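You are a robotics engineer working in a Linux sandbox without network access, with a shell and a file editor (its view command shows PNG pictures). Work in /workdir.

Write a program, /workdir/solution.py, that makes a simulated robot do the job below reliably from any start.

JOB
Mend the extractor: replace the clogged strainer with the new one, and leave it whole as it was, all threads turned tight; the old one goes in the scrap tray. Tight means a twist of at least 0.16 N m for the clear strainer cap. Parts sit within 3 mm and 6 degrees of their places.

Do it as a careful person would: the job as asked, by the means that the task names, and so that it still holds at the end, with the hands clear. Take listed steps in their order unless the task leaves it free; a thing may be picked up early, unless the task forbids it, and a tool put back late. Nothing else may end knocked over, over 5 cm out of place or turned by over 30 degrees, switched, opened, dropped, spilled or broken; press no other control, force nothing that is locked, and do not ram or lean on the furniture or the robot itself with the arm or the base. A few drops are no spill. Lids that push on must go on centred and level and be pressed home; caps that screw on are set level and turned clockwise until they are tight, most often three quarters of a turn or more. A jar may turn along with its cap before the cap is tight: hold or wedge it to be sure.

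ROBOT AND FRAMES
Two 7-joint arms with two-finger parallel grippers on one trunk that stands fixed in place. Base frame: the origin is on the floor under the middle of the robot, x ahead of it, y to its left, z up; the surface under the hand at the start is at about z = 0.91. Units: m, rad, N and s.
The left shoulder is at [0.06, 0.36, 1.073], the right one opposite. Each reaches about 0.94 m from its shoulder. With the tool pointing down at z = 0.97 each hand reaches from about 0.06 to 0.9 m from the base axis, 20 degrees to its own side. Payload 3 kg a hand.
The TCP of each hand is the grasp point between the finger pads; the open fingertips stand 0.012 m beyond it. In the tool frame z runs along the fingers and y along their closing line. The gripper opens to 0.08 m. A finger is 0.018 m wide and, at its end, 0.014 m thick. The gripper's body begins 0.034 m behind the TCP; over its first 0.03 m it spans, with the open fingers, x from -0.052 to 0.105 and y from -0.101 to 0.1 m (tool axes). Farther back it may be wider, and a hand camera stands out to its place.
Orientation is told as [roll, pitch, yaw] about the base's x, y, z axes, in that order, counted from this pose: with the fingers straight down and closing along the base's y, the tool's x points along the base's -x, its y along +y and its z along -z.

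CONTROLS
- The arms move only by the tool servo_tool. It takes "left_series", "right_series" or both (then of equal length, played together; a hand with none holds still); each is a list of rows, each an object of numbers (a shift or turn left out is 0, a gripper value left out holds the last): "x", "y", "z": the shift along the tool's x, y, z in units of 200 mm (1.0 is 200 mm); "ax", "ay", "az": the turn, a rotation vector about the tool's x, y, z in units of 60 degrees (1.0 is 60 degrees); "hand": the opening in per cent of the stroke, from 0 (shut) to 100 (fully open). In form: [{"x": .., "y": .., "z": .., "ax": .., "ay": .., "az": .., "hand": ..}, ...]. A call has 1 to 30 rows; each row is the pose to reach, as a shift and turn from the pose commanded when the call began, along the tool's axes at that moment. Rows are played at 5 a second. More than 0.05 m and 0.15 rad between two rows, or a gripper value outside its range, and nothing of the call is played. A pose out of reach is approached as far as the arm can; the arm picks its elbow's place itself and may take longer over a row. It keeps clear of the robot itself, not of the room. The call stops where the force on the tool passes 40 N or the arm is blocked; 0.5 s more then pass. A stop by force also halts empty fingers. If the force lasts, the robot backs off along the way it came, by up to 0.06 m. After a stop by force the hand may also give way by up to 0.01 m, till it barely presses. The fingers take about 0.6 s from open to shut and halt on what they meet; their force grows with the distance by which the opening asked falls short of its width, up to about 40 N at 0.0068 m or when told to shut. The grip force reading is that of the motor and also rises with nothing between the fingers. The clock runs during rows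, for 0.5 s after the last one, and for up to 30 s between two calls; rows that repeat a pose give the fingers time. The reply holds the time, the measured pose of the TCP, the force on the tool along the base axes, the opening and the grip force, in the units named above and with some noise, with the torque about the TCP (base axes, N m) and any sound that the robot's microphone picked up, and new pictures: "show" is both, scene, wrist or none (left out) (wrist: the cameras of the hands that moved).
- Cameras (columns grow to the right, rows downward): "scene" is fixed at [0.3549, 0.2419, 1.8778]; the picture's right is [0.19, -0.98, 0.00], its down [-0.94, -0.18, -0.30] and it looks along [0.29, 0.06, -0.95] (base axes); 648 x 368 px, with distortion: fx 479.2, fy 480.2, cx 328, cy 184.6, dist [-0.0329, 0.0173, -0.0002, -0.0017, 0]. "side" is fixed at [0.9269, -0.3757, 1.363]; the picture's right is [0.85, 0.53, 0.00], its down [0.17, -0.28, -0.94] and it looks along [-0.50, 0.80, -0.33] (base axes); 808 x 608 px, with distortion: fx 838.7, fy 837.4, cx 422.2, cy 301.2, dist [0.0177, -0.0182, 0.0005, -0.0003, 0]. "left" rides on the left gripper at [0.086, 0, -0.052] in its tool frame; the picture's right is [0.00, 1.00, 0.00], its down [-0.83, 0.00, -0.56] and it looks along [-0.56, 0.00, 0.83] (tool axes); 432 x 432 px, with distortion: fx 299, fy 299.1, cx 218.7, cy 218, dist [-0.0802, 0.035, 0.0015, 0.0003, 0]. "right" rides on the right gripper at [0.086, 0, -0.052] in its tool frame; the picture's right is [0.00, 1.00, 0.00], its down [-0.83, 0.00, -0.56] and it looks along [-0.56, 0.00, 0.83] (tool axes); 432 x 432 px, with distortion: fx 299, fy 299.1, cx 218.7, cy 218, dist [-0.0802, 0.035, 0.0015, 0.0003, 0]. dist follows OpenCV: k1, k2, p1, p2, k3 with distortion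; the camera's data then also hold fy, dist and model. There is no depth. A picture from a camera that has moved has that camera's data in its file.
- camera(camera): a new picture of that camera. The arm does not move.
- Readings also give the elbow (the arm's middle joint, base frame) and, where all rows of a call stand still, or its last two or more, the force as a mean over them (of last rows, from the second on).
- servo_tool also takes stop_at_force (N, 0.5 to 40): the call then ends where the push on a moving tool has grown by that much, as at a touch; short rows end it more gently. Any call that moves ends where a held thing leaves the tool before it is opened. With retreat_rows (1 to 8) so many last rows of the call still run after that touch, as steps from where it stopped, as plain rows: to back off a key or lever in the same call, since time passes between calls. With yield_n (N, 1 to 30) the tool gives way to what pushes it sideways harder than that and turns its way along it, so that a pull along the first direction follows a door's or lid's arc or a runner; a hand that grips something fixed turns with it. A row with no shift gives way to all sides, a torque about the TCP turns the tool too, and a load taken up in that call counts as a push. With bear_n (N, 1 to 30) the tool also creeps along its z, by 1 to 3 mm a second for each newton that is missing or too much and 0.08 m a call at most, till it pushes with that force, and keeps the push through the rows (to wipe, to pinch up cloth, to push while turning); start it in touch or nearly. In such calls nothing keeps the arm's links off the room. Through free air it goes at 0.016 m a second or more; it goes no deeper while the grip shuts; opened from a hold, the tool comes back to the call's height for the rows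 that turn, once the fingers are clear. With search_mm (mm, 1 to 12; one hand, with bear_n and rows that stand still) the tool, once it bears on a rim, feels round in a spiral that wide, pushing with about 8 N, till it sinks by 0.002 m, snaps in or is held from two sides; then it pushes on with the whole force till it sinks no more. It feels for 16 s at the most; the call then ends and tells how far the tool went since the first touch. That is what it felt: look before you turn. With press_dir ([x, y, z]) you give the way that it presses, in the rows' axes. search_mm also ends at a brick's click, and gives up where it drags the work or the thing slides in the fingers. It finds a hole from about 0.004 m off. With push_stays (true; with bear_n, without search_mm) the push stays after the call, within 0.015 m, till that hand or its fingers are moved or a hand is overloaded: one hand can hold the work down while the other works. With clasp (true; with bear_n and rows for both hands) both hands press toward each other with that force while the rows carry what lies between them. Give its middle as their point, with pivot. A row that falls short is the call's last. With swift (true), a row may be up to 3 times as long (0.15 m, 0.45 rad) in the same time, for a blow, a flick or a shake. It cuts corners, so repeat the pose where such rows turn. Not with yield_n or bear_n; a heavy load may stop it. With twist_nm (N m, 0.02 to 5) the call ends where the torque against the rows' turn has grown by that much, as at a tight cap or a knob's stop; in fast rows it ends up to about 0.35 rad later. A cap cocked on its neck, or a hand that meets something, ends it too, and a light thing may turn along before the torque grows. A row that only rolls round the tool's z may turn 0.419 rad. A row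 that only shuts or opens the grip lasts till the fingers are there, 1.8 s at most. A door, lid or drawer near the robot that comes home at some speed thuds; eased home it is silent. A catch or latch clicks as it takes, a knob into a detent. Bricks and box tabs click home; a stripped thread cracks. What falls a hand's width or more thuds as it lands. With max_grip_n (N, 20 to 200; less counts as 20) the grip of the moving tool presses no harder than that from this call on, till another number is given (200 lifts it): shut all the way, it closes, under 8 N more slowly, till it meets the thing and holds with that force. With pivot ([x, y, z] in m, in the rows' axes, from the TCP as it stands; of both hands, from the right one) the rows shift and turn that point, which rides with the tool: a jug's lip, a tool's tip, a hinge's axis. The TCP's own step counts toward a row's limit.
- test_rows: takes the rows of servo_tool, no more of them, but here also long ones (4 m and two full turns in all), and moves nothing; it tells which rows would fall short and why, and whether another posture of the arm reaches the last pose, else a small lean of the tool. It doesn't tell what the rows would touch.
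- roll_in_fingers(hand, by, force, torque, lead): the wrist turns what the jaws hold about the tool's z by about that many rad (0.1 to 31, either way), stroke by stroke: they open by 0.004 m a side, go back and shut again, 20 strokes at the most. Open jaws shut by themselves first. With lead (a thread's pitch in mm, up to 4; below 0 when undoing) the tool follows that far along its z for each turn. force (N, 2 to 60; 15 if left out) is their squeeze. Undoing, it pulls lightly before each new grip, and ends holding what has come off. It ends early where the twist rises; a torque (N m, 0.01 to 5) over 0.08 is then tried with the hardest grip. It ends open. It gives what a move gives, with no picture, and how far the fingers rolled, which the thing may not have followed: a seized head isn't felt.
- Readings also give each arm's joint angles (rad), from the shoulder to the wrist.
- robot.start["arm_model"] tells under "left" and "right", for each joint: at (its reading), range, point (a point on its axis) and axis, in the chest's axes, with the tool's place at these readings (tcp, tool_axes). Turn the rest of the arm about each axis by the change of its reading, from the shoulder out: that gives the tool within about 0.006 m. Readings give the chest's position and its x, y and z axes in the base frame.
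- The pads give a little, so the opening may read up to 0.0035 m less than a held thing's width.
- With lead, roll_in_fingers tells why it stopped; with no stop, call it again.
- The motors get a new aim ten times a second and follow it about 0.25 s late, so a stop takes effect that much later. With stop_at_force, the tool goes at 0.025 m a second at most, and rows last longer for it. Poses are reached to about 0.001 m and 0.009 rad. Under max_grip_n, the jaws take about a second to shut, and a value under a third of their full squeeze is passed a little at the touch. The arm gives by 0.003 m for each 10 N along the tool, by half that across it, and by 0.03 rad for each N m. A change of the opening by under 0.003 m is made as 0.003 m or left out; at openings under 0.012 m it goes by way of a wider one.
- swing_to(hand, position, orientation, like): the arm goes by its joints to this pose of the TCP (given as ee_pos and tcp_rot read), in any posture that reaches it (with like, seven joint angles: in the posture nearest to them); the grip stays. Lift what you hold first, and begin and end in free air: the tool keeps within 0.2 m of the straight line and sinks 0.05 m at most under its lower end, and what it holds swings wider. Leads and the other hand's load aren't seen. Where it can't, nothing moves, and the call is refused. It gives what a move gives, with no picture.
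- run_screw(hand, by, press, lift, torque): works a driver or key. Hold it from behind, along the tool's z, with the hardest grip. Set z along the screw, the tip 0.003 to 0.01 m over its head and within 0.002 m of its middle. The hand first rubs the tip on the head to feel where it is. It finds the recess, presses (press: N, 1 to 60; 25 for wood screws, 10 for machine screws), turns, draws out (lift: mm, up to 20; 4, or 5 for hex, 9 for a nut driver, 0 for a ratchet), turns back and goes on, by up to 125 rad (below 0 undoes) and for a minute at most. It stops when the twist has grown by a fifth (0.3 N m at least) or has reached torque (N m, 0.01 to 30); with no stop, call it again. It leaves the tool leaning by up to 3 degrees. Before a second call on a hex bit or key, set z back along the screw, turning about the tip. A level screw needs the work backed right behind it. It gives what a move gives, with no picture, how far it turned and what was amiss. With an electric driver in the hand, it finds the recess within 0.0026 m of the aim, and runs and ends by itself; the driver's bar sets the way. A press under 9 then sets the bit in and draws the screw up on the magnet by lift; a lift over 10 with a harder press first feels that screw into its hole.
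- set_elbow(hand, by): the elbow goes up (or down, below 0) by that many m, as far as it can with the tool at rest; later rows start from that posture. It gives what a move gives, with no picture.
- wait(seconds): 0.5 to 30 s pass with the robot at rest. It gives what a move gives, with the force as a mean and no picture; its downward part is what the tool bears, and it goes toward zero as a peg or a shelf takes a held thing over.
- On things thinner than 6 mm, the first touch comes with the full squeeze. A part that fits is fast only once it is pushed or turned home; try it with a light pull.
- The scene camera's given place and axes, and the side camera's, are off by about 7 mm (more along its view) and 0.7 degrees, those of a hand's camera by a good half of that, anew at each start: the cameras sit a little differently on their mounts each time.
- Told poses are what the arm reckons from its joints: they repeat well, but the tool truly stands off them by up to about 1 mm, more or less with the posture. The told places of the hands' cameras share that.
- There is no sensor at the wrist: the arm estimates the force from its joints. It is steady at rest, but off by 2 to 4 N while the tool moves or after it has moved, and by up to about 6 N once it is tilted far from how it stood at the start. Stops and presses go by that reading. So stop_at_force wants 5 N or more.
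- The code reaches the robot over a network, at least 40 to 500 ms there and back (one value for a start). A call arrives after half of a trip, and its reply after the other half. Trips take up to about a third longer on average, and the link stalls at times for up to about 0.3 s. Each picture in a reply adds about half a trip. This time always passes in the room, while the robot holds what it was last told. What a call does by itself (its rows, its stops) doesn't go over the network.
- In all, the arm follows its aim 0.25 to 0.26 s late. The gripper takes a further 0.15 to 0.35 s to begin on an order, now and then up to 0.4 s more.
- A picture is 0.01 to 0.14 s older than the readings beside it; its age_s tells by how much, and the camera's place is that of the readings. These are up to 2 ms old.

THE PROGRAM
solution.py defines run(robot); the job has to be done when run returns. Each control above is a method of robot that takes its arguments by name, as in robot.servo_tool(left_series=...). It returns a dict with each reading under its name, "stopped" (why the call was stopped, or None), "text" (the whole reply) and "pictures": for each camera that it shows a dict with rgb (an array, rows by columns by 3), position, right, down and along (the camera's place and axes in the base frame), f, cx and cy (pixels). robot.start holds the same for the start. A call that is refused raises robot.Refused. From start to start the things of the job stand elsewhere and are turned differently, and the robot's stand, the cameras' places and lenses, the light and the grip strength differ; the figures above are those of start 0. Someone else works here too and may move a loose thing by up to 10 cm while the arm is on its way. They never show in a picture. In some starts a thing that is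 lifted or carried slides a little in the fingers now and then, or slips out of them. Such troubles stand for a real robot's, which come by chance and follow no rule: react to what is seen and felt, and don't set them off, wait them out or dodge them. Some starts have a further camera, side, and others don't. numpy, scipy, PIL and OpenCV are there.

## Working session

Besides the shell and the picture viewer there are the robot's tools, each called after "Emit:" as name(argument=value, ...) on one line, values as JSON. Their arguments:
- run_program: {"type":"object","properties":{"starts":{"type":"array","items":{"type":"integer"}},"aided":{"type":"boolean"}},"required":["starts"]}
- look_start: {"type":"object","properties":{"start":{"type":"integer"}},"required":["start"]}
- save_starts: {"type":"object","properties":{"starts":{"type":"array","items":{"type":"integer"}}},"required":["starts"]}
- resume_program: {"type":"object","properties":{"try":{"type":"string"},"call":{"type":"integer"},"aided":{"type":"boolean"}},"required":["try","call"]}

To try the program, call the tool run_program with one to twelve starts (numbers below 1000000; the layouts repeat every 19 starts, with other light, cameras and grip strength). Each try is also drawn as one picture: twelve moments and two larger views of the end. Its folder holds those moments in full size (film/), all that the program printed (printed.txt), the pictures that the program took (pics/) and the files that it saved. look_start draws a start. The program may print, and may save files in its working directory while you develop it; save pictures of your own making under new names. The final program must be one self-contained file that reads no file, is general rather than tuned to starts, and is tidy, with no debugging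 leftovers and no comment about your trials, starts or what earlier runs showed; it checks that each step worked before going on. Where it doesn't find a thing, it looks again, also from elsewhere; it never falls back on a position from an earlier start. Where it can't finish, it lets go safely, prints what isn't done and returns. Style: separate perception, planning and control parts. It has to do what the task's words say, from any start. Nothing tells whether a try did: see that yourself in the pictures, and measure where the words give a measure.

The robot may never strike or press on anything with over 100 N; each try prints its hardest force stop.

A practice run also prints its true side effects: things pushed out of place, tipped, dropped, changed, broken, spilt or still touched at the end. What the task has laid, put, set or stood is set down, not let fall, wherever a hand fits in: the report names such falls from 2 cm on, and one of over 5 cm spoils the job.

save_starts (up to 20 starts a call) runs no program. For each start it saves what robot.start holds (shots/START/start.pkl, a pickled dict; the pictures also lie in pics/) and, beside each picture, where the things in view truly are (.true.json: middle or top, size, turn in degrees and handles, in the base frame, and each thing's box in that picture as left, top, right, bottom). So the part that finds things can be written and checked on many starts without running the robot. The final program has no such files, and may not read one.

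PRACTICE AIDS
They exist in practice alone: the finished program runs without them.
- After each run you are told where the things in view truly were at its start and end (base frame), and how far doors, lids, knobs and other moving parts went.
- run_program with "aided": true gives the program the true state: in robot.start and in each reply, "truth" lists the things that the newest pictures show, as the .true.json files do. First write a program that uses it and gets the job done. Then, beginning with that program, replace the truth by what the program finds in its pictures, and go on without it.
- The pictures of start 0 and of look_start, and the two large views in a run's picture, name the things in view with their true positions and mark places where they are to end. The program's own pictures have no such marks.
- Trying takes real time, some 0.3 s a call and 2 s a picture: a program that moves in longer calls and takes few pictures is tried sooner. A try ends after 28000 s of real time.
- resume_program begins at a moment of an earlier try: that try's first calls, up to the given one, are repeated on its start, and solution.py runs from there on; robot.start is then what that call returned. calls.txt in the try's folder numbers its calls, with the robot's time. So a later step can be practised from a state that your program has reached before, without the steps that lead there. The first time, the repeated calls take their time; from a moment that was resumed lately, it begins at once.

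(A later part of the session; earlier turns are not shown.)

```bash
cd /workdir && cat src/p6_plan.py src/p7_arm.py
```

```text
# ---------------------------------------------------------------------------------------------------------
# Planning
# ---------------------------------------------------------------------------------------------------------

SHOULDER = np.array([0.06, 0.36, 1.073])
WRIST_LENGTH = 0.21          # from the TCP back to the wrist
STRETCHES = (0.175, 0.695)   # the least and the most from shoulder to wrist
EASY_STRETCH = 0.40          # with the wrist nearer than this, the elbow gives way to the side
WRIST_STOP = 1.55            # the yaw from the arm's bearing that keeps the last joint off its end
CAMERA_PLACE = np.array([0.086, 0.0, -0.052])
CAMERA_LOOK = np.array([-0.56, 0.0, 0.83])
YAWS = np.arange(-3.4, 2.01, 0.1)
EASY_YAW = 0.2
PITCHES = span(1.2, 0.1)
MAX_PITCH = 1.25
FULL_OPENING = 0.08
FINGER_WIDTH = 0.018
OPENING_PLAY = (0.024, 0.01)       # by how much the fingers are wider than what they go round
APPROACH = 0.034             # the last stretch of a descent, which is made by touch
TRAVEL_HEIGHT = 0.06         # of the fingers over the counter
CARRY_HEIGHT = 0.02          # of a load over the counter
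SLIDE = 0.012                # how far a load may have slid out of the fingers unseen
ROOMY, TIGHT = 0.022, 0.002  # clearances
CALIBRATION_POSES = (        # from the counter under the neck
    Pose(np.array([0.0, 0.0, 0.22]), -1.3), Pose(np.array([-0.01, -0.01, 0.19]), -0.6),
    Pose(np.array([-0.03, -0.05, 0.25]), 0.0, -0.15, 0.3), Pose(np.array([0.02, 0.0, 0.21]), 0.0, 0.35),
    Pose(np.array([0.0, -0.01, 0.24]), 0.9), Pose(np.array([0.0, 0.0, 0.22]), 1.84),
    Pose(np.array([0.0, 0.0, 0.175]), 1.3))
OVERVIEWS = ((-0.06, -0.13, 0.0, 0.2), (0.02, -0.22, 0.0, 0.1), (-0.09, 0.03, 1.2, 0.2), (0.17, 0.0, 0.8, -0.1),
             (-0.03, -0.42, -0.6, 0.1), (0.2, -0.25, 0.0, -0.1))          # aim from the neck, yaw, pitch
SCOUTING_POSES = (Pose(np.array([0.40, 0.33, 1.25]), 0.2, 0.1), Pose(np.array([0.28, 0.33, 1.27]), 0.3, 0.35),
                  Pose(np.array([0.50, 0.25, 1.22]), 0.6), Pose(np.array([0.40, 0.10, 1.25])))
RIGHT_HAND_ASIDE = Pose(np.array([0.38, -0.25, 1.25]))


def opening_for(part):
    return part.width + OPENING_PLAY[0]


def hand_points(opening):
    """Points on the gripper's body, camera and fingers, in the tool's frame."""
    palm = lattice(span(0.033, 0.0165), span(0.102, 0.0146), [-0.034, -0.1])
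    camera = lattice(np.linspace(-0.054, 0.107, 12), span(0.025, 0.025), [-0.036, -0.08])
    finger = np.vstack([lattice(FINGER_WIDTH * span(0.5, 0.5), [0, 0.007, 0.014], [0.012, -0.008]),
                        lattice([-0.011, 0.011], [0.008, 0.028], [-0.025])]) + [0, opening / 2, 0]
    return np.vstack([palm, camera, finger, finger * [1, -1, 1]])


def load_points(part, hold):
    """Points round both ends of a held part, in the tool's frame, with room for it to slide."""
    axis, across = np.array([[np.sin(hold.lean), 0, -np.cos(hold.lean)], [np.cos(hold.lean), 0, np.sin(hold.lean)]])
    angles, ends = lattice(np.arange(8) * np.pi / 4, [-0.5, 0.5]).T[..., None]
    rim = np.cos(angles) * across + np.sin(angles) * [0, 1, 0]
    points = [hold.x, 0, hold.z] + ends * part.height * axis + part.radius * rim
    return np.vstack([points, points + [0, 0, SLIDE]])


def wrist_place(pose):
    """The wrist's joint stands behind the tool and off its axis, toward the shoulder."""
    along = pose.axes[:, 2]
    behind = pose.position - WRIST_LENGTH * along
    inward = unit((SHOULDER - behind) * [1, 1, 0])
    return behind + 0.088 * unit(inward - (inward @ along) * (along - UP) / (1 - along[2]))


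def stretch(pose):
    return np.linalg.norm(wrist_place(pose) - SHOULDER)


def wrist_sweep(pose):
    """The y up to which the forearm's end may swing: with the tool pointing outward, the wrist can turn over."""
    along = pose.axes[:, 2]
    behind = pose.position - WRIST_LENGTH * along
    outward = along @ unit((behind - SHOULDER) * [1, 1, 0])
    return behind[1] + 0.18 * np.hypot(along[0], along[2]) if outward > 0.3 else -np.inf


def within_reach(pose):
    x, y, _ = pose.position - SHOULDER
    return STRETCHES[0] < stretch(pose) < STRETCHES[1] and pose.yaw - np.arctan2(y, x) < WRIST_STOP


def obstacles(scene, without):
    """Boxes as footprint, half sizes and top."""
    def box(frame, middle, half, height):
        return Footprint(frame.to_base(middle), frame.yaw), np.array(half), scene.counter + height

    if scene.extractor:
        yield box(scene.extractor, [BODY_MIDDLE, 0], BODY_HALF, DECK)
        yield box(scene.extractor, [TANK_MIDDLE, 0], TANK_HALF, TANK_TOP)
        yield box(scene.extractor, [0, 0], [0.022, 0.022], NECK_TOP)
    if scene.tray:
        yield box(scene.tray, [0, 0], TRAY_HALF, TRAY_FLOOR)
        for side in (1, -1):
            yield box(scene.tray, [side * (TRAY_HALF[0] - 0.003), 0], [0.003, TRAY_HALF[1]], TRAY_RIM)
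            yield box(scene.tray, [0, side * (TRAY_HALF[1] - 0.003)], [TRAY_HALF[0], 0.003], TRAY_RIM)
    for part, placement in scene.parts.items():
        if part not in without:
            half = [part.rest_height(placement.tilt + np.pi / 2), part.radius]
            yield (Footprint(placement.centre[:2], placement.azimuth), np.array(half),
                   placement.centre[2] + part.rest_height(placement.tilt))


def gaps(scene, points, without=(), vertical=2.0):
    """How far points keep from everything, with a lost part standing on any of it. Heights are known best,
    so they count `vertical` times."""
    points = points - max([part.height for part in scene.lost], default=0.0) * UP
    nearest = np.minimum(vertical * (points[..., 2] - scene.counter), scene.wall - points[..., 1])
    for footprint, half, top in obstacles(scene, without):
        beyond = np.concatenate([np.abs(footprint.to_local(points[..., :2])) - half,
                                 vertical * (points[..., 2:] - top)], -1)
        nearest = np.minimum(nearest, np.linalg.norm(np.maximum(beyond, 0), axis=-1) + np.minimum(beyond.max(-1), 0))
    return nearest


def clearances(scene, poses, points, without=()):
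    """For each pose, how far the tool's points and the wrist keep from everything."""
    tool = gaps(scene, np.array([pose.to_base(points) for pose in poses]), without).min(1)
    wrist = gaps(scene, np.array([wrist_place(pose) for pose in poses]), without, 1.0) - 0.065
    return np.min([tool, wrist, [scene.wall - wrist_sweep(pose) for pose in poses]], axis=0)


def ranked(scene, poses, costs, points, without=()):
    """The clear poses within reach that differ from one another, the cheapest and roomiest first."""
    usable = [i for i, pose in enumerate(poses) if within_reach(pose) and within_reach(pose.shifted(0.08 * UP))]
    if not usable:
        return []
    room = clearances(scene, [poses[i] for i in usable], points, without)
    chosen = []
    for k in np.argsort(np.array(costs)[usable] + 2 * np.maximum(0.008 - room, 0) - np.minimum(room, ROOMY)):
        pose = poses[usable[k]]
        if room[k] > TIGHT and all(pose.turn_from(other) > 0.29 for other in chosen):
            chosen.append(pose)
    return chosen


def between(start, goal, step, turn):
    """Even steps from one pose to another, without the first."""
    angle = np.linalg.norm([goal.yaw - start.yaw, goal.pitch - start.pitch, goal.roll - start.roll])
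    count = int(max(1, np.ceil(np.linalg.norm(goal.position - start.position) / step), np.ceil(angle / turn)))
    return [start.toward(goal, (i + 1) / count) for i in range(count)]


def through(corners, step=0.03, turn=0.11):
    return [pose for start, goal in zip(corners, corners[1:]) for pose in between(start, goal, step, turn)]


def orbit(pose, xy, angle, turn):
    """Poses that follow the cap's thread about a vertical axis; a positive angle undoes it."""
    count = int(np.ceil(abs(angle) / turn))
    return [replace(pose, yaw=pose.yaw + done, position=at_height(Footprint(xy, done).to_base(pose.position[:2] - xy),
                                                                  pose.position[2] + THREAD_LEAD * done))
            for done in angle * np.arange(1, count + 1) / count]


def level_for(scene, pose, points, height):
    """The tool's level at which the lowest of its points is that high over the counter."""
    return scene.counter + height - (points @ pose.axes[2]).min()


def route(scene, start, goal, points):
    """Corners of a way up, across and down, as low as is roomy and, if need be, bent away from the wall."""
    def raised(pose, rise):
        return pose.at_level(max(pose.position[2], level_for(scene, pose, points, TRAVEL_HEIGHT + rise)))

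    best, best_room = None, -np.inf
    for rise, dodge in sorted(lattice(np.arange(0, 0.22, 0.01), [0, 0.05, 0.11]).tolist(), key=sum):
        across = [raised(start, rise), raised(goal, rise)]
        if dodge:
            across[1:1] = [pose.shifted([0, -dodge, 0]) for pose in across]
        room = clearances(scene, across[:1] + through(across, 0.012, 0.15), points).min()
        if room > best_room + 0.001:
            best, best_room = across, room
        if room >= ROOMY:
            break
    return [start] + best + [goal]


def sagged(scene, corners, points):
    """A route brought down until a load just clears what it passes, so that it never has far to fall."""
    def lowest(pose):
        levels = np.r_[level_for(scene, pose, points, CARRY_HEIGHT):pose.position[2]:0.01, pose.position[2]]
        cramped = clearances(scene, [pose.at_level(level) for level in levels], points) < ROOMY
        return levels[np.flatnonzero(np.r_[True, cramped[:-1] | cramped[-1]]).max()]

    across = corners[1:2] + through(corners[1:-1], 0.012, 0.11)
    needed = np.r_[corners[0].position[2], ndimage.maximum_filter1d([lowest(pose) for pose in across], 3),
                   corners[-1].position[2]]
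    levels = np.minimum(np.maximum.accumulate(needed), np.maximum.accumulate(needed[::-1])[::-1])
    return [pose.at_level(level) for pose, level in zip(across + corners[-1:], levels[1:])]


def rockings(scene, pose, part):
    """Clear ways that press a clinging part on its support and rock the finger on it, the gentlest first."""
    pressed = pose.shifted(-0.008 * UP)
    rocked = [replace(pressed, pitch=pose.pitch + angle) for angle in (0.2, -0.2, 0.3, -0.3, 0.4, -0.4)]
    room = clearances(scene, rocked, hand_points(opening_for(part)), without=[part])
    return [through([pose, pressed, end, pose], 0.002, 0.04) for end, gap in zip(rocked, room) if gap > TIGHT]


def viewpoint(target, distance, yaw, pitch):
    """The pose from which the hand's camera looks at a target."""
    pose = Pose(np.zeros(3), yaw, pitch)
    return pose.shifted(target - pose.to_base(CAMERA_PLACE + distance * CAMERA_LOOK))


def overview_poses(scene):
    """Clear poses within reach that together show the counter round the extractor."""
    poses = []
    for x, y, yaw, pitch in OVERVIEWS:
        target = at_height(scene.extractor.xy + [x, y], scene.counter)
        options = [viewpoint(target, distance, yaw, pitch) for distance in (0.42, 0.37, 0.32)]
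        poses += [pose for pose, room in zip(options, clearances(scene, options, hand_points(FULL_OPENING)))
                  if room > ROOMY and within_reach(pose)][:1]
    return poses


def viewpoints_round(scene, target):
    """Three clear poses that look at a target from different sides."""
    poses = [viewpoint(target, distance, yaw, pitch)
             for distance, yaw, pitch in lattice([0.2, 0.26, 0.34], np.arange(-2.1, 1.51, 0.3), [0.2, 0, -0.25, -0.5])]
    room = clearances(scene, poses, hand_points(FULL_OPENING))
    poses = [pose for pose, gap in zip(poses, room) if gap > ROOMY and within_reach(pose)]
    chosen = []

    def merit(pose):
        eye = pose.to_base(CAMERA_PLACE) - target
        apart = min([angle_between(unit(eye), unit(other.to_base(CAMERA_PLACE) - target)) for other in chosen] + [0.8])
        effort = 0.3 * abs(pose.pitch) + 0.02 * abs(pose.yaw - EASY_YAW) + 2 * max(EASY_STRETCH - stretch(pose), 0)
        return apart - 2 * np.linalg.norm(eye) - effort

    while poses and len(chosen) < 3:
        chosen.append(max(poses, key=merit))
    return sorted(chosen, key=lambda pose: pose.yaw)


def stances(part):
    """Tilts in which a part can be set down, each with its cost. A slightly tilted one rocks back upright, and one
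    that leans on its top's rim sinks onto its side."""
    rocking = 0.4 * np.arctan2(part.radius, part.height / 2)
    price = 0.0 if part is OLD else 0.3
    leaning = (rocking, 0.03), (np.pi / 2, price), (2.1, price + 0.15)
    return [(0.0, 0.0), (np.pi, 3 * price)] + [(side * tilt, cost) for tilt, cost in leaning for side in (1, -1)]


def settled(scene, part, placement):
    """How a part comes to rest that is let go like this."""
    if abs(placement.axis[2]) > 0.7:
        axis = np.sign(placement.axis[2]) * UP
        xy = (placement.centre - placement.axis * axis[2] * part.height / 2)[:2]
    else:
        axis, xy = heading(placement.azimuth), placement.centre[:2]
    return Placement(at_height(xy, scene.level(xy) + part.rest_height(np.arccos(axis[2]))), axis)


def set_down_cost(part, hold):
    """The cost of the best stance that this hold allows on a bare counter."""
    costs = [1.0]
    for tilt, cost in stances(part):
        pose = hold.pose_for(part.rest_height(tilt) * UP, 0.0, tilt)
        if abs(pose.pitch) < MAX_PITCH and pose.to_base(hand_points(opening_for(part)))[:, 2].min() > 0.004:
            costs.append(cost + 0.02 * abs(pose.pitch))
    return min(costs)


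def yaws_along(azimuth):
    return [yaw for yaw in azimuth + np.pi * np.arange(-3, 3) if YAWS[0] <= yaw <= YAWS[-1]]


def grasps(scene, part):
    """Sets of poses, each with its opening, that take a part by its wall near its upper end, and allow it to be
    stood up as far as may be."""
    placement = scene.parts[part]
    end = 1 if placement.tilt < 2.2 else -1
    point = placement.centre + end * (part.height / 2 - part.grip_depth) * placement.axis
    if np.sin(placement.tilt) < 0.12:
        families = [YAWS]
    else:
        families = [[yaw] for yaw in yaws_along(placement.azimuth)]
        point = point + 0.004 * np.sin(placement.tilt) * UP
    poses, costs = [], []
    for yaws in families:
        for pitch in PITCHES:
            cost = set_down_cost(part, Hold.of(placement, Pose(point, yaws[0], pitch))) + 0.03 * abs(pitch)
            poses += [Pose(point, yaw, pitch) for yaw in yaws]
            costs += [cost + 0.002 * abs(yaw - EASY_YAW) for yaw in yaws]
    for opening in part.width + np.array(OPENING_PLAY):
        yield ranked(scene, poses, costs, hand_points(opening), without=[part]), opening


def makeshift_grasps(scene, part):
    """Sets of poses, each with its opening, that take a lying part anywhere along its wall or by its ends."""
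    placement = scene.parts[part]
    by_wall = part.width, 0.0, placement.centre + 0.004 * UP + span(0.016, 0.008)[:, None] * placement.axis
    by_ends = part.height, np.pi / 2, [placement.centre + (part.radius - 0.008) * UP]
    for skew, (width, turn, points) in product((0.0, 0.3, -0.3, 0.55, -0.55), (by_wall, by_ends)):
        opening = (width + FINGER_WIDTH * np.sin(abs(skew))) / np.cos(skew) + OPENING_PLAY[1]
        yaws = yaws_along(placement.azimuth + turn + skew)
        poses = [Pose(point, yaw, pitch) for point, yaw, pitch in product(points, yaws, PITCHES)]
        costs = [0.03 * abs(pose.pitch) + 0.5 * np.linalg.norm(pose.position - placement.centre) for pose in poses]
        if opening < FULL_OPENING:
            yield ranked(scene, poses, costs, hand_points(opening), without=[part]), opening


def onward_cost(scene, part, placement):
    """The cost of standing a part up that has been laid down like this. Ways of lying that were tried cost more."""
    ways, _ = next(grasps(replace(scene, parts={**scene.parts, part: placement}), part))
    tried = sum(placement.axis @ axis > 0.85 for axis in scene.taken)
    return min((set_down_cost(part, Hold.of(placement, way)) for way in ways), default=2.0) + 0.1 * tried


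def clear_poses(scene, part, grasp):
    """Poses that leave a lying part, taken in this makeshift pose, where it can be taken properly."""
    now, poses, costs = scene.parts[part], [], []
    for (rank, xy), turn in product(enumerate(free_spots(scene, part)), span(1.6, 0.8)):
        then = Placement(at_height(xy, scene.counter + part.radius), heading(now.azimuth + turn))
        if YAWS[0] <= grasp.yaw + turn <= YAWS[-1]:
            poses.append(replace(grasp.shifted(then.centre - now.centre), yaw=grasp.yaw + turn))
            costs.append(onward_cost(scene, part, then) + 0.003 * (rank + abs(turn)))
    return ranked(scene, poses, costs, hand_points(FULL_OPENING), without=[part])


def set_down_poses(scene, part, hold, spots):
    """Poses that leave a held part at rest on one of the spots; lying, it is turned so that it can be stood up."""
    poses, costs = [], []
    for (rank, xy), (tilt, cost) in product(enumerate(spots), stances(part)):
        centre = at_height(xy, scene.level(xy) + part.rest_height(tilt))
        stopgap = part is not OLD and abs(np.cos(tilt)) < 0.7
        for yaw in YAWS[::4] if stopgap else YAWS:
            pose = hold.pose_for(centre, yaw, tilt)
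            if abs(pose.pitch) < MAX_PITCH:
                onward = onward_cost(scene, part, settled(scene, part, hold.placement(pose))) if stopgap else 0.0
                poses.append(pose)
                costs.append(cost + onward + 0.003 * rank + 0.03 * abs(pose.pitch) + 0.002 * abs(yaw - EASY_YAW))
    return ranked(scene, poses, costs, hand_points(opening_for(part)))


def free_spots(scene, part):
    """Bare places near the extractor where a part can be put aside, the best first."""
    xy, bare = scene.bare
    room = np.minimum(bare, gaps(scene, at_height(xy, scene.counter + 0.02), vertical=10.0))
    for other in scene.parts.values():
        room = np.minimum(room, np.linalg.norm(xy - other.centre[:2], axis=1) - 0.03)
    room = np.where(scene.in_tray(xy), 0, room)
    costs = (np.linalg.norm(xy - scene.extractor.xy, axis=1) - 6 * np.minimum(room, 0.07)
             + 3 * np.maximum(np.linalg.norm(xy - SHOULDER[:2], axis=1) - 0.68, 0))
    left, spots = [i for i in np.argsort(costs) if room[i] > part.radius + 0.012], []
    while len(left) and len(spots) < 8:
        spots.append(xy[left[0]])
        left = np.array(left)[np.linalg.norm(xy[left] - spots[-1], axis=1) > 0.05]
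    return spots
# ---------------------------------------------------------------------------------------------------------
# Control
# ---------------------------------------------------------------------------------------------------------

ROWS_PER_CALL = 26
MAX_WINDING = 0.4


class Setback(Exception):
    """Something went wrong that is worth another try."""
    weight = 1


class Missing(Setback):
    """A whole search has not found a thing."""
    weight = 4


class Bump(Setback):
    """The arm has met something where the way was thought to be free."""
    weight = 2


class OutOfGrasp(Setback):
    """The fingers can't get round a part."""
    weight = 3


class Arm:
    """One arm, moved by poses in the base frame."""

    def __init__(self, robot, side):
        self.robot, self.side = robot, side
        self.readings = robot.start
        self.mount_error = None

    def reading(self, name):
        return np.array(self.readings[f"{self.side}_{name}"], float)

    @property
    def pose(self):
        roll, pitch, yaw = self.reading("tcp_rot")
        return Pose(self.reading("ee_pos"), yaw - 2 * np.pi if yaw > 2.5 else yaw, pitch, roll)

    @property
    def opening(self):
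        return float(self.reading("gripper_width"))

    @property
    def twist(self):
        """The torque against a clockwise turn about the vertical."""
        return float(self.reading("ft_torque")[2])

    @property
    def winding(self):
        """How far the upper arm is turned about its own length."""
        return float(self.reading("joint angles")[2])

    def series(self, poses, opening=None):
        """Rows for these poses. A turn is counted on beyond half a circle, so that it keeps its way."""
        here, rows, turn = self.pose, [], np.zeros(3)
        for pose in poses:
            shift = (pose.position - here.position) @ here.axes
            short = Rotation.from_matrix(here.axes.T @ pose.axes).as_rotvec()
            turn = min(short, short - 2 * np.pi * unit(short), key=lambda way: np.linalg.norm(way - turn))
            rows.append(dict(zip(("x", "y", "z", "ax", "ay", "az"), np.r_[shift / 0.2, turn / (np.pi / 3)].tolist())))
            if opening is not None:
                rows[-1]["hand"] = 100 * min(opening / FULL_OPENING, 1.0)
        return {f"{self.side}_series": rows}

    def play(self, poses, opening=None, **options):
        """Plays poses as rows. Gives why the arm stopped early, or None."""
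        count = int(np.ceil(len(poses) / ROWS_PER_CALL))
        for rows in np.array_split(np.arange(len(poses)), count):
            if rows[0] and np.linalg.norm(poses[rows[0] - 1].position - self.pose.position) > 0.015:
                return "the way is out of reach"
            try:
                self.readings = self.robot.servo_tool(**self.series([poses[i] for i in rows], opening), **options)
            except self.robot.Refused as refusal:
                return str(refusal)
            if self.readings["stopped"]:
                return self.readings["stopped"]
        return None

    def move(self, corners, opening=None, **options):
        """Goes through poses in free air."""
        stopped = self.play(through([self.pose, *corners]) + [corners[-1]], opening, **options)
        if stopped:
            raise (Bump if "force" in stopped or "blocked" in stopped else Setback)(f"the arm stopped: {stopped}")

    def settle(self, goal):
        """Takes up what a move to the goal has left over."""
        for _ in range(2):
            if not self.is_at(goal, 0.0003, 0.004):
                self.move([goal])
        if not self.is_at(goal, 0.003, 0.04):
            raise Setback("a pose is out of reach")

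    def is_at(self, goal, distance, angle):
        here = self.pose
        return (np.linalg.norm(goal.position - here.position) < distance
                and Rotation.from_matrix(here.axes.T @ goal.axes).magnitude() < angle)

    def feel_toward(self, goal, force=6):
        """Goes slowly toward the goal. Tells whether something was met on the way."""
        return bool(self.play(between(self.pose, goal, 0.002, 0.02), stop_at_force=force))

    def reaches(self, corners):
        try:
            reply = self.robot.test_rows(**self.series(through([self.pose, *corners], 0.2, 0.6)))
        except self.robot.Refused:
            return False
        return "every row is in reach" in reply["text"]

    def unwind(self):
        """Turns the upper arm back, lest the elbow swing out to the wall. Small swings keep the tool in its place."""
        place = dict(position=self.reading("ee_pos").tolist(), orientation=self.reading("tcp_rot").tolist())
        for _ in range(int(abs(self.winding) / MAX_WINDING)):
            like = self.reading("joint angles") + np.clip(self.winding, -0.5, 0.5) * np.array([1, 0, -1, 0, 0, 0, 0])
            with suppress(self.robot.Refused):
                self.readings = self.robot.swing_to(hand=self.side, like=like.tolist(), **place)

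    def set_fingers(self, opening, **options):
        self.play([self.pose] * 3, opening, **options)

    def wait(self, seconds):
        self.readings = self.robot.wait(seconds=seconds)

    def look(self):
        picture = self.robot.camera(camera=self.side)["pictures"][self.side]
        return hand_view(picture, self.mount_error, self.pose, self.opening)
```

```bash
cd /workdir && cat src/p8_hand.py
```

```text
CARRY_GUARD = 12             # N, the push at which a carry stops
STROKE = (-1.2, 1.5)         # the yaws between which the cap is turned
THREAD_START = 0.008         # of the cap over its seat, where the thread begins
REGRIP_OPENING = CAP.width + 0.016
REGRIP_LEVEL = TANK_TOP + 0.016    # the lowest at which the open fingers pass over the tank
CLINGING = 0.007             # a part that is so far off the open fingers' middle has followed one of them
STOP_TWIST = 0.35            # N m, the rise that ends a stroke
NIP_TWIST = 0.6              # the reading up to which the cap is then turned on
TIGHT_TWIST = 0.35           # what it has to hold, a good deal more than the 0.16 asked for


class Hand:
    """Moves the gripper through the scene, takes hold of parts, sets them down and turns the cap."""

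    def __init__(self, arm, scene):
        self.arm, self.scene = arm, scene
        self.part = self.hold = None
        self.barred = []         # goals on the way to which the arm has met something

    @property
    def load(self):
        return self.hold.placement(self.arm.pose)

    @property
    def holds_straight(self):
        return abs(self.hold.lean) < 0.15 and abs(self.hold.x) < 0.008

    @property
    def on_thread(self):
        return (self.part is CAP and self.scene.off_neck(self.load) < 0.005 and self.load.tilt < 0.12
                and self.foot_height < NECK_TOP + 0.002)

    @property
    def foot_height(self):
        return self.load.centre[2] - self.part.height / 2 - self.scene.counter

    def points(self, opening=None):
        points = hand_points(opening or self.arm.opening)
        return np.vstack([points, load_points(self.part, self.hold)]) if self.part else points

    def route_to(self, goal, opening=None):
        return route(self.scene, self.arm.pose, goal, self.points(opening))

    def travel(self, goal, opening=None):
        """Goes to a pose. A load is carried low, and stops at a light touch."""
        if not self.part and abs(self.arm.winding) > MAX_WINDING:
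            self.rise_clear()
            self.arm.unwind()
        try:
            if self.part:
                self.arm.move(sagged(self.scene, self.route_to(goal), self.points()), stop_at_force=CARRY_GUARD)
            else:
                self.arm.move(self.route_to(goal, opening), opening)
        except Bump:
            self.barred.append(goal)
            raise

    def rise_clear(self):
        self.arm.move([self.arm.pose.at_level(max(self.arm.pose.position[2], self.scene.counter + 0.22))])

    def is_barred(self, pose):
        return any(np.linalg.norm((pose.position - goal.position)[:2]) < 0.04 and pose.turn_from(goal) < 0.6
                   for goal in self.barred)

    def first_reached(self, poses):
        poses = [pose for pose in poses if not self.is_barred(pose)][:14]
        return next((pose for pose in poses if self.arm.reaches(self.route_to(pose.shifted(APPROACH * UP)) + [pose])),
                    None)

    def close_on(self, part, play=0.005):
        opening = self.arm.opening
        self.arm.set_fingers(0.0, max_grip_n=part.grip_force)
        self.arm.set_fingers(0.0)
        if not -0.005 < self.arm.opening - part.width < play:
            self.arm.set_fingers(opening)
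            raise Setback(f"the fingers did not close on the {part.name}")

    def grip(self, part, play=0.005):
        self.close_on(part, play)
        self.part, self.hold = part, Hold.of(self.scene.parts.pop(part), self.arm.pose)

    def release(self):
        """Lets go of a part that rests on something, and rises clear of it."""
        part, placement, level = self.part, self.load, self.arm.pose.position[2]
        self.arm.set_fingers(self.arm.opening + OPENING_PLAY[0])
        self.scene.parts[part] = placement
        self.part = self.hold = None
        if abs(placement.axis[2]) > 0.7 and self.scene.off_neck(placement) > 0.01:
            self.work_free(part)
        self.arm.move([self.arm.pose.at_level(level + 0.055)])

    def drag_on(self, part):
        """Looks how far a standing part is from the middle of the open fingers, along their closing line."""
        sighting, pose = fit_near([self.arm.look()], part, self.scene.parts[part], reach=0.016), self.arm.pose
        return (sighting.placement.centre - pose.position) @ pose.axes[:, 1] if sighting.likely else 0.0

    def work_free(self, part):
        """Frees a part that has followed an opening finger, and sees whether it stays when that finger draws back."""
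        pose, drag = self.arm.pose, self.drag_on(part)
        if abs(drag) < CLINGING:
            return
        placement, shift = self.scene.parts[part], drag * pose.axes[:, 1]
        self.scene.parts[part] = replace(placement, centre=placement.centre + shift)
        for way in islice(cycle(rockings(self.scene, pose, part)), 6):
            self.arm.move([pose])
            self.arm.play(way, stop_at_force=35)
            self.arm.move([pose, pose.shifted(shift)])
            if np.sign(drag) * self.drag_on(part) < CLINGING:
                return
        self.grip(part)
        raise Setback(f"the {part.name} clings to a finger")

    def check_grip(self):
        if self.part and self.arm.opening < self.part.radius:
            part = self.part
            self.scene.lost[part] = self.load.centre
            self.part = self.hold = None
            self.arm.set_fingers(opening_for(part))
            raise Setback(f"the {part.name} has slipped out of the fingers")

    def check_hold(self):
        """Looks whether the part is still in the fingers, and whether it has slid. Gives the view."""
        view, pose = self.arm.look(), self.arm.pose
        sighting = fit_held(view, self.part, pose, self.hold)
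        if sighting.score < MIN_HELD_SCORE:
            self.arm.wait(1.0)
        elif hold_differs(self.part, self.hold, Hold.of(sighting.placement, pose)):
            self.hold = Hold.of(sighting.placement, pose)
        self.check_grip()
        return view

    def lift(self):
        start = self.arm.pose
        if self.arm.feel_toward(start.shifted(0.012 * UP), force=14):
            self.arm.play([self.arm.pose.at_level(start.position[2])])
            raise Setback(f"the {self.part.name} did not come free")
        self.arm.move([start.shifted(APPROACH * UP)], stop_at_force=CARRY_GUARD)
        self.check_grip()

    def lower(self, goal):
        """Brings the load down to where the goal puts it. Gives how far over that place it came to rest."""
        centre, tilt = self.hold.placement(goal).centre, goal.pitch - self.hold.lean
        self.travel(goal.shifted(APPROACH * UP))
        self.check_hold()
        goal = self.hold.pose_for(centre, goal.yaw, tilt)
        self.arm.settle(goal.shifted(APPROACH * UP))
        for _ in range(2):
            self.arm.feel_toward(goal.shifted(-0.012 * UP))
            self.check_grip()
            if self.load.centre[2] - centre[2] < 0.004:
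                break
        return self.load.centre[2] - centre[2]

    def shift(self, part, goal):
        """Carries a part by a makeshift grasp until the tool is over the goal, and lays it down there."""
        self.grip(part, play=FULL_OPENING)
        try:
            self.lift()
            self.travel(goal.shifted(APPROACH * UP))
        finally:
            if self.part:
                self.let_go_below()
                self.scene.lose_track(part)

    def feel_for_opening(self):
        self.arm.play([self.arm.pose] * 5, bear_n=4, search_mm=4)
        self.check_grip()

    def turn_cap(self, angle, turn, **options):
        """Each call starts from where the cap holds the hand, so that the arm doesn't drag the extractor."""
        calls = int(np.ceil(abs(angle) / (turn * ROWS_PER_CALL)))
        for _ in range(calls):
            stopped = self.arm.play(orbit(self.arm.pose, self.load.centre[:2], angle / calls, turn), **options)
            if stopped:
                return stopped
        return None

    def regrip_cap(self, xy, yaw):
        """Opens a little, turns back round the cap and takes it anew, straight and centred."""
        centre = at_height(xy, self.load.centre[2])
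        depth = min(CAP.grip_depth, self.foot_height + CAP.height - REGRIP_LEVEL)
        self.arm.set_fingers(REGRIP_OPENING)
        self.hold = Hold(0.0, CAP.height / 2 - depth, 0.0)
        goal = self.hold.pose_for(centre, yaw)
        self.arm.move([self.arm.pose.at_level(goal.position[2]), goal])
        self.arm.settle(goal)
        self.close_on(CAP)

    def cap_is_free(self):
        """Pulls lightly: the hand follows a free cap, and is held back by one that is on its thread."""
        start = self.arm.pose
        self.arm.play([start.shifted(0.003 * UP)] * 2)
        if self.arm.pose.position[2] - start.position[2] > 0.0022:
            return True
        self.arm.play([self.arm.pose.shifted(-0.003 * UP)])
        return False

    def unscrew(self):
        xy = self.load.centre[:2]
        for _ in range(10):
            if self.cap_is_free():
                return
            self.regrip_cap(xy, STROKE[0])
            if self.turn_cap(STROKE[1] - STROKE[0], 0.11):
                raise Setback("the cap does not turn")
        raise Setback("the cap does not come off")

    def start_thread(self):
        self.turn_cap(STROKE[0] - self.arm.pose.yaw, 0.11, bear_n=5)
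        if self.foot_height > CAP_SEAT + THREAD_START + 0.003:
            raise Setback("the cap has not found its thread")

    def tighten(self):
        for _ in range(14):
            self.regrip_cap(self.scene.extractor.xy, STROKE[1])
            if self.turn_cap(STROKE[0] - STROKE[1], 0.04, twist_nm=STOP_TWIST) and self.nip_up() > TIGHT_TWIST:
                return
        raise Setback("the cap does not get tight")

    def nip_up(self):
        """Turns on in tiny steps and lets go. Gives the twist that the cap held: the reading drifts while the arm
        moves, so only its drop at letting go counts."""
        for _ in range(32):
            self.turn_cap(-0.01, 0.01)
            if self.arm.twist > NIP_TWIST:
                break
        loaded = self.arm.twist
        self.arm.set_fingers(REGRIP_OPENING)
        return loaded - self.arm.twist

    def recover(self):
        """After a setback: notes a loss, and lets go of a cap that may be on its thread."""
        self.arm.wait(1.5)
        with suppress(Setback):
            self.check_grip()
            if self.on_thread:
                self.release()

    def let_go_below(self):
        """Sets the load down on whatever lies under it."""
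        self.arm.feel_toward(self.arm.pose.at_level(self.scene.counter))
        self.release()
```

```bash
cd /workdir && cat src/p9_job.py
```

```text
# ---------------------------------------------------------------------------------------------------------
# The job
# ---------------------------------------------------------------------------------------------------------

class Scout:
    """Takes pictures and keeps the scene up to date."""

    def __init__(self, robot, hand):
        self.robot, self.hand, self.arm, self.scene = robot, hand, hand.arm, hand.scene

    def look_from(self, pose):
        self.hand.travel(pose, None if self.hand.part else FULL_OPENING)
        return self.arm.look()

    def views_from(self, poses):
        return (self.look_from(pose) for pose in poses if self.arm.reaches(self.hand.route_to(pose)))

    def look_round(self, target):
        return list(self.views_from(viewpoints_round(self.scene, target)))

    def overviews(self):
        return self.views_from(overview_poses(self.scene))

    def scene_view(self):
        return View(self.robot.camera(camera="scene")["pictures"]["scene"])

    def spot_extractor(self):
        """Finds the extractor roughly, first from afar and then from nearer."""
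        views = chain([self.scene_view()], self.views_from(SCOUTING_POSES))
        found = next(filter(None, (find_extractor(view, self.scene.counter) for view in views)), None)
        if found:
            self.scene.wall = found.xy[1] + WALL_DISTANCE
            view = self.look_from(viewpoint(at_height(found.xy, self.scene.counter + DECK), 0.27, 0.0, 0.15))
            found = find_extractor(view, self.scene.counter)
        if not found:
            raise Setback("the extractor was not found")
        return found.xy

    def survey(self):
        """Calibrates the hand's camera on the closed extractor, and finds the things of the job."""
        scene = self.scene
        neck = self.spot_extractor()
        views = [self.look_from(pose.shifted(at_height(neck, scene.counter))) for pose in CALIBRATION_POSES]
        mount_error, closed = calibrate_mount(views, neck, scene.counter)
        if closed.score < 0.65:
            raise Setback("the cap was not seen well enough")
        self.arm.mount_error = mount_error
        neck, scene.counter = closed.placement.centre[:2], closed.placement.centre[2] - CLOSED.height / 2 - DECK
        scene.extractor, scene.wall = turn_extractor(views, neck, scene.counter), neck[1] + WALL_DISTANCE
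        scene.parts = {CAP: scene.on_neck(CAP, CAP_SEAT), OLD: scene.on_neck(OLD, DECK)}
        scene.lost = {NEW: at_height(neck, scene.counter)}
        views = list(islice(self.overviews(), 2))
        self.locate_tray(*views)
        sightings = chain.from_iterable(search_part([view], NEW, scene, neck, 0.42, upright=True) for view in views)
        clear = next((sighting for sighting in sightings if sighting.score > MIN_CLEAR_SCORE), None)
        if clear:
            scene.note(NEW, clear.placement)
        else:
            self.find(NEW)
        scene.bare = bare_counter(views, neck, scene.counter)

    def locate_tray(self, *views):
        """Finds the tray, in these views if they show it. Gives how far it is from where it was thought to be."""
        views = chain(views, self.overviews())
        found = next(filter(None, (find_tray(view, self.scene.counter) for view in views)), None)
        if not found:
            raise Setback("the scrap tray was not found")
        before, self.scene.tray = self.scene.tray or found, found
        return np.linalg.norm(found.xy - before.xy)

    def locate_extractor(self):
        for view in self.overviews():
            found = find_extractor(view, self.scene.counter)
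            if found:
                self.scene.move_extractor(found)
                flange = self.scene.on_neck(FLANGE, DECK)
                views = self.look_round(flange.centre)
                sighting = fit_near(views, FLANGE, flange, reach=0.024) if views else None
                if sighting and sighting.likely:
                    self.scene.move_extractor(turn_extractor(views, sighting.placement.centre[:2], self.scene.counter))
                    return
        raise Setback("the extractor was not found")

    def check_neck(self, view):
        """Measures the neck's place anew. A held cap hides much of it, so then small changes don't count."""
        sighting = fit_near([view], FLANGE, self.scene.on_neck(FLANGE, DECK))
        if not sighting.likely:
            self.locate_extractor()
            raise Setback("the extractor was not where it had been")
        if self.hand.part is not CAP or self.scene.off_neck(sighting.placement) > 0.0035:
            self.scene.move_extractor(replace(self.scene.extractor, xy=sighting.placement.centre[:2]))

    def confirm(self, part, view):
        """Checks that a part is where it is thought to be. Gives the small shift that was found."""
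        expected = self.scene.parts[part]
        sighting = fit_near([view], part, expected)
        if not sighting.likely:
            self.scene.lose_track(part)
            raise Setback(f"the {part.name} is not where it was")
        self.scene.parts[part] = sighting.placement
        return sighting.placement.centre - expected.centre

    def check_cap_seated(self):
        seated = self.scene.on_neck(CAP, CAP_SEAT)
        views = self.look_round(seated.centre)
        sighting = fit_freely(views, CAP, seated) if views else Sighting(0.0, seated)
        height = sighting.placement.centre[2] - seated.centre[2]
        if not sighting.likely or height > 0.002 or sighting.placement.tilt > 0.1:
            raise Setback("the cap is not down on its seat")

    def inspect(self, part, around):
        """Looks for a part near a place from three sides. Tells whether it is there."""
        for _ in range(2):
            views = self.look_round(at_height(around[:2], self.scene.level(around[:2]) + part.radius))
            sightings = search_part(views, part, self.scene, around, 0.11)
            if not sightings:
                return False
            placement = sightings[0].placement
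            if np.linalg.norm(placement.centre[:2] - around[:2]) < 0.05:
                self.scene.note(part, placement)
                return True
            around = placement.centre
        return False

    def find(self, part):
        """Looks for a part where it was last seen, then wherever an overview suggests it."""
        scene, tried = self.scene, []
        for view in self.overviews():
            extractor = find_extractor(view, scene.counter) if not tried else None
            if extractor and np.linalg.norm(extractor.xy - scene.extractor.xy) > 0.015:
                self.locate_extractor()
            scene.tray = find_tray(view, scene.counter) or scene.tray
            for lead in self.leads(part, view):
                if all(np.linalg.norm(lead[:2] - other[:2]) > 0.04 for other in tried):
                    tried.append(lead)
                    if self.inspect(part, lead):
                        return
        raise Missing(f"the {part.name} was not found")

    def leads(self, part, view):
        yield self.scene.lost[part]
        sightings = search_part([view], part, self.scene, self.scene.extractor.xy - [0, 0.15], 0.42)
        places = (sighting.placement.centre for sighting in sightings)
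        yield from islice((place for place in places if self.scene.may_hold_part(place[:2])), 3)


class Job:
    """The steps of the repair. Each can be begun again after a setback."""

    def __init__(self, robot):
        self.scene, self.arm, self.other_arm = Scene(), Arm(robot, "left"), Arm(robot, "right")
        self.hand = Hand(self.arm, self.scene)
        self.scout = Scout(robot, self.hand)

    def choose_grasp(self, options):
        """The best pose that the arm reaches and its opening, or None."""
        for poses, opening in options:
            goal = self.hand.first_reached(poses)
            if goal:
                return goal, opening
        return None

    def reach_round(self, part, goal, opening):
        """Brings the open fingers round a part, looking on the way whether it is still there."""
        for height in (0.075, APPROACH):
            self.hand.travel(goal.shifted(height * UP), opening)
            goal = goal.shifted(self.scout.confirm(part, self.arm.look()))
        self.arm.settle(goal.shifted(APPROACH * UP))
        if self.arm.feel_toward(goal, force=8):
            self.scene.lose_track(part)
            raise Setback(f"something is in the way at the {part.name}")
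        self.arm.settle(goal)
        expected = self.scene.parts[part]
        if np.linalg.norm(self.scout.confirm(part, self.arm.look())) > 0.006:
            raise Setback(f"the {part.name} has moved")
        self.scene.parts[part] = expected

    def make_room(self, part):
        """Takes a part that lies near something in any way and lays it down in the open, or moves the cap from it."""
        scene, placement = self.scene, self.scene.parts[part]
        grasp = self.choose_grasp(makeshift_grasps(scene, part)) if abs(placement.axis[2]) < 0.25 else None
        goals = clear_poses(scene, part, grasp[0]) if grasp else []
        if goals:
            self.reach_round(part, *grasp)
            self.hand.shift(part, goals[0])
        elif part is NEW and np.linalg.norm(scene.parts[CAP].centre - placement.centre) < 0.14:
            self.take(CAP)
            self.set_down([xy for xy in free_spots(scene, CAP) if np.linalg.norm(xy - placement.centre[:2]) > 0.15])
        else:
            scene.lose_track(part)
            raise OutOfGrasp(f"the fingers can't get round the {part.name}")

    def take(self, part):
        if self.hand.part is part:
            return
        self.put_aside()
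        for lost in list(self.scene.lost):
            self.scout.find(lost)
        grasp = self.choose_grasp(grasps(self.scene, part))
        if not grasp:
            self.make_room(part)
            raise Setback(f"room had to be made round the {part.name}")
        self.reach_round(part, *grasp)
        self.hand.grip(part)
        self.scene.taken.append(self.hand.load.axis)
        if self.hand.on_thread:
            self.hand.unscrew()
        self.hand.lift()

    def choose_set_down(self, spots):
        goal = self.hand.first_reached(set_down_poses(self.scene, self.hand.part, self.hand.hold, spots))
        if not goal:
            raise Setback(f"there is no room to set the {self.hand.part.name} down")
        return goal

    def set_down(self, spots):
        """Sets the held part down on one of the spots. Gives a view of it."""
        part = self.hand.part
        if self.hand.lower(self.choose_set_down(spots)) > 0.007:
            xy, room = self.scene.bare
            self.scene.bare = xy, np.minimum(room, np.linalg.norm(xy - self.hand.load.centre[:2], axis=1) - 0.03)
            raise Setback(f"something is under the {part.name}")
        self.hand.release()
        self.scene.parts[part] = settled(self.scene, part, self.scene.parts[part])
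        view = self.arm.look()
        self.scout.confirm(part, view)
        return view

    def put_aside(self):
        if self.hand.part:
            self.set_down(free_spots(self.scene, self.hand.part))

    def bring_over_neck(self, part, foot, yaw):
        """Takes a part and holds it over the neck. Gives the pose that puts its foot at that height there."""
        self.take(part)
        if self.hand.holds_straight:
            self.hand.travel(self.hand.hold.pose_for(self.scene.on_neck(part, foot + 0.06).centre, yaw))
            self.scout.check_neck(self.hand.check_hold())
        if not self.hand.holds_straight:
            self.put_aside()
            self.scene.lose_track(part)
            raise Setback(f"the {part.name} has to be taken anew")
        return self.hand.hold.pose_for(self.scene.on_neck(part, foot).centre, yaw)

    def take_cap_off(self):
        self.take(CAP)
        self.put_aside()

    def discard_old_strainer(self):
        try:
            self.take(OLD)
        except OutOfGrasp:
            if not self.scene.in_tray(self.scene.lost[OLD][:2]):
                raise
            del self.scene.lost[OLD]
            return
        for _ in range(3):
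            self.hand.travel(self.choose_set_down([self.scene.tray.xy]).shifted(0.044 * UP))
            if self.scout.locate_tray(self.hand.check_hold()) < 0.02:
                break
        self.scout.locate_tray(self.set_down([self.scene.tray.xy]))
        if not self.scene.in_tray(self.scene.parts[OLD].centre[:2]):
            raise Setback("the clogged strainer is not in the tray")

    def insert_new_strainer(self):
        if self.hand.lower(self.bring_over_neck(NEW, DECK, EASY_YAW)) > 0.004:
            self.hand.feel_for_opening()
            self.arm.feel_toward(self.arm.pose.shifted((DECK - 0.005 - self.hand.foot_height) * UP))
        if self.hand.foot_height > DECK + 0.005:
            raise Setback("the new strainer did not go into the neck")
        self.hand.release()
        self.scene.parts[NEW] = self.scene.on_neck(NEW, DECK)
        if np.linalg.norm(self.scout.confirm(NEW, self.arm.look())) > 0.004:
            raise Setback("the new strainer is not seated")

    def screw_cap_on(self):
        if self.hand.lower(self.bring_over_neck(CAP, CAP_SEAT + THREAD_START, STROKE[1])) > 0.004:
            self.hand.feel_for_opening()
        self.hand.start_thread()
        self.hand.tighten()
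        self.hand.release()
        self.scout.check_cap_seated()

    def prepare(self):
        self.other_arm.move([RIGHT_HAND_ASIDE])
        self.scout.survey()

    def withdraw(self):
        if self.hand.part:
            self.hand.let_go_below()
        self.hand.rise_clear()

    def recover(self, setback):
        self.hand.recover()
        if isinstance(setback, Bump) and self.scene.extractor:
            with suppress(Setback):
                self.hand.rise_clear()
                self.scout.locate_extractor()

    def persist(self, step, patience):
        """Tells whether the step could be done."""
        while patience > 0:
            try:
                step()
                return True
            except Setback as setback:
                print(f"Setback: {setback}.")
                patience -= setback.weight
                self.recover(setback)
        return False

    def run(self):
        steps = [("finding the things", self.prepare, 3), ("taking the cap off", self.take_cap_off, 10),
                 ("putting the clogged strainer in the tray", self.discard_old_strainer, 10),
                 ("putting the new strainer in", self.insert_new_strainer, 12),
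                 ("screwing the cap on", self.screw_cap_on, 12)]
        while steps and self.persist(*steps[0][1:]):
            steps.pop(0)
        self.persist(self.put_aside, 3)
        self.persist(self.withdraw, 3)
        print("Not done: " + "; ".join(step[0] for step in steps) + "." if steps else "The extractor is mended.")


def run(robot):
    Job(robot).run()
```

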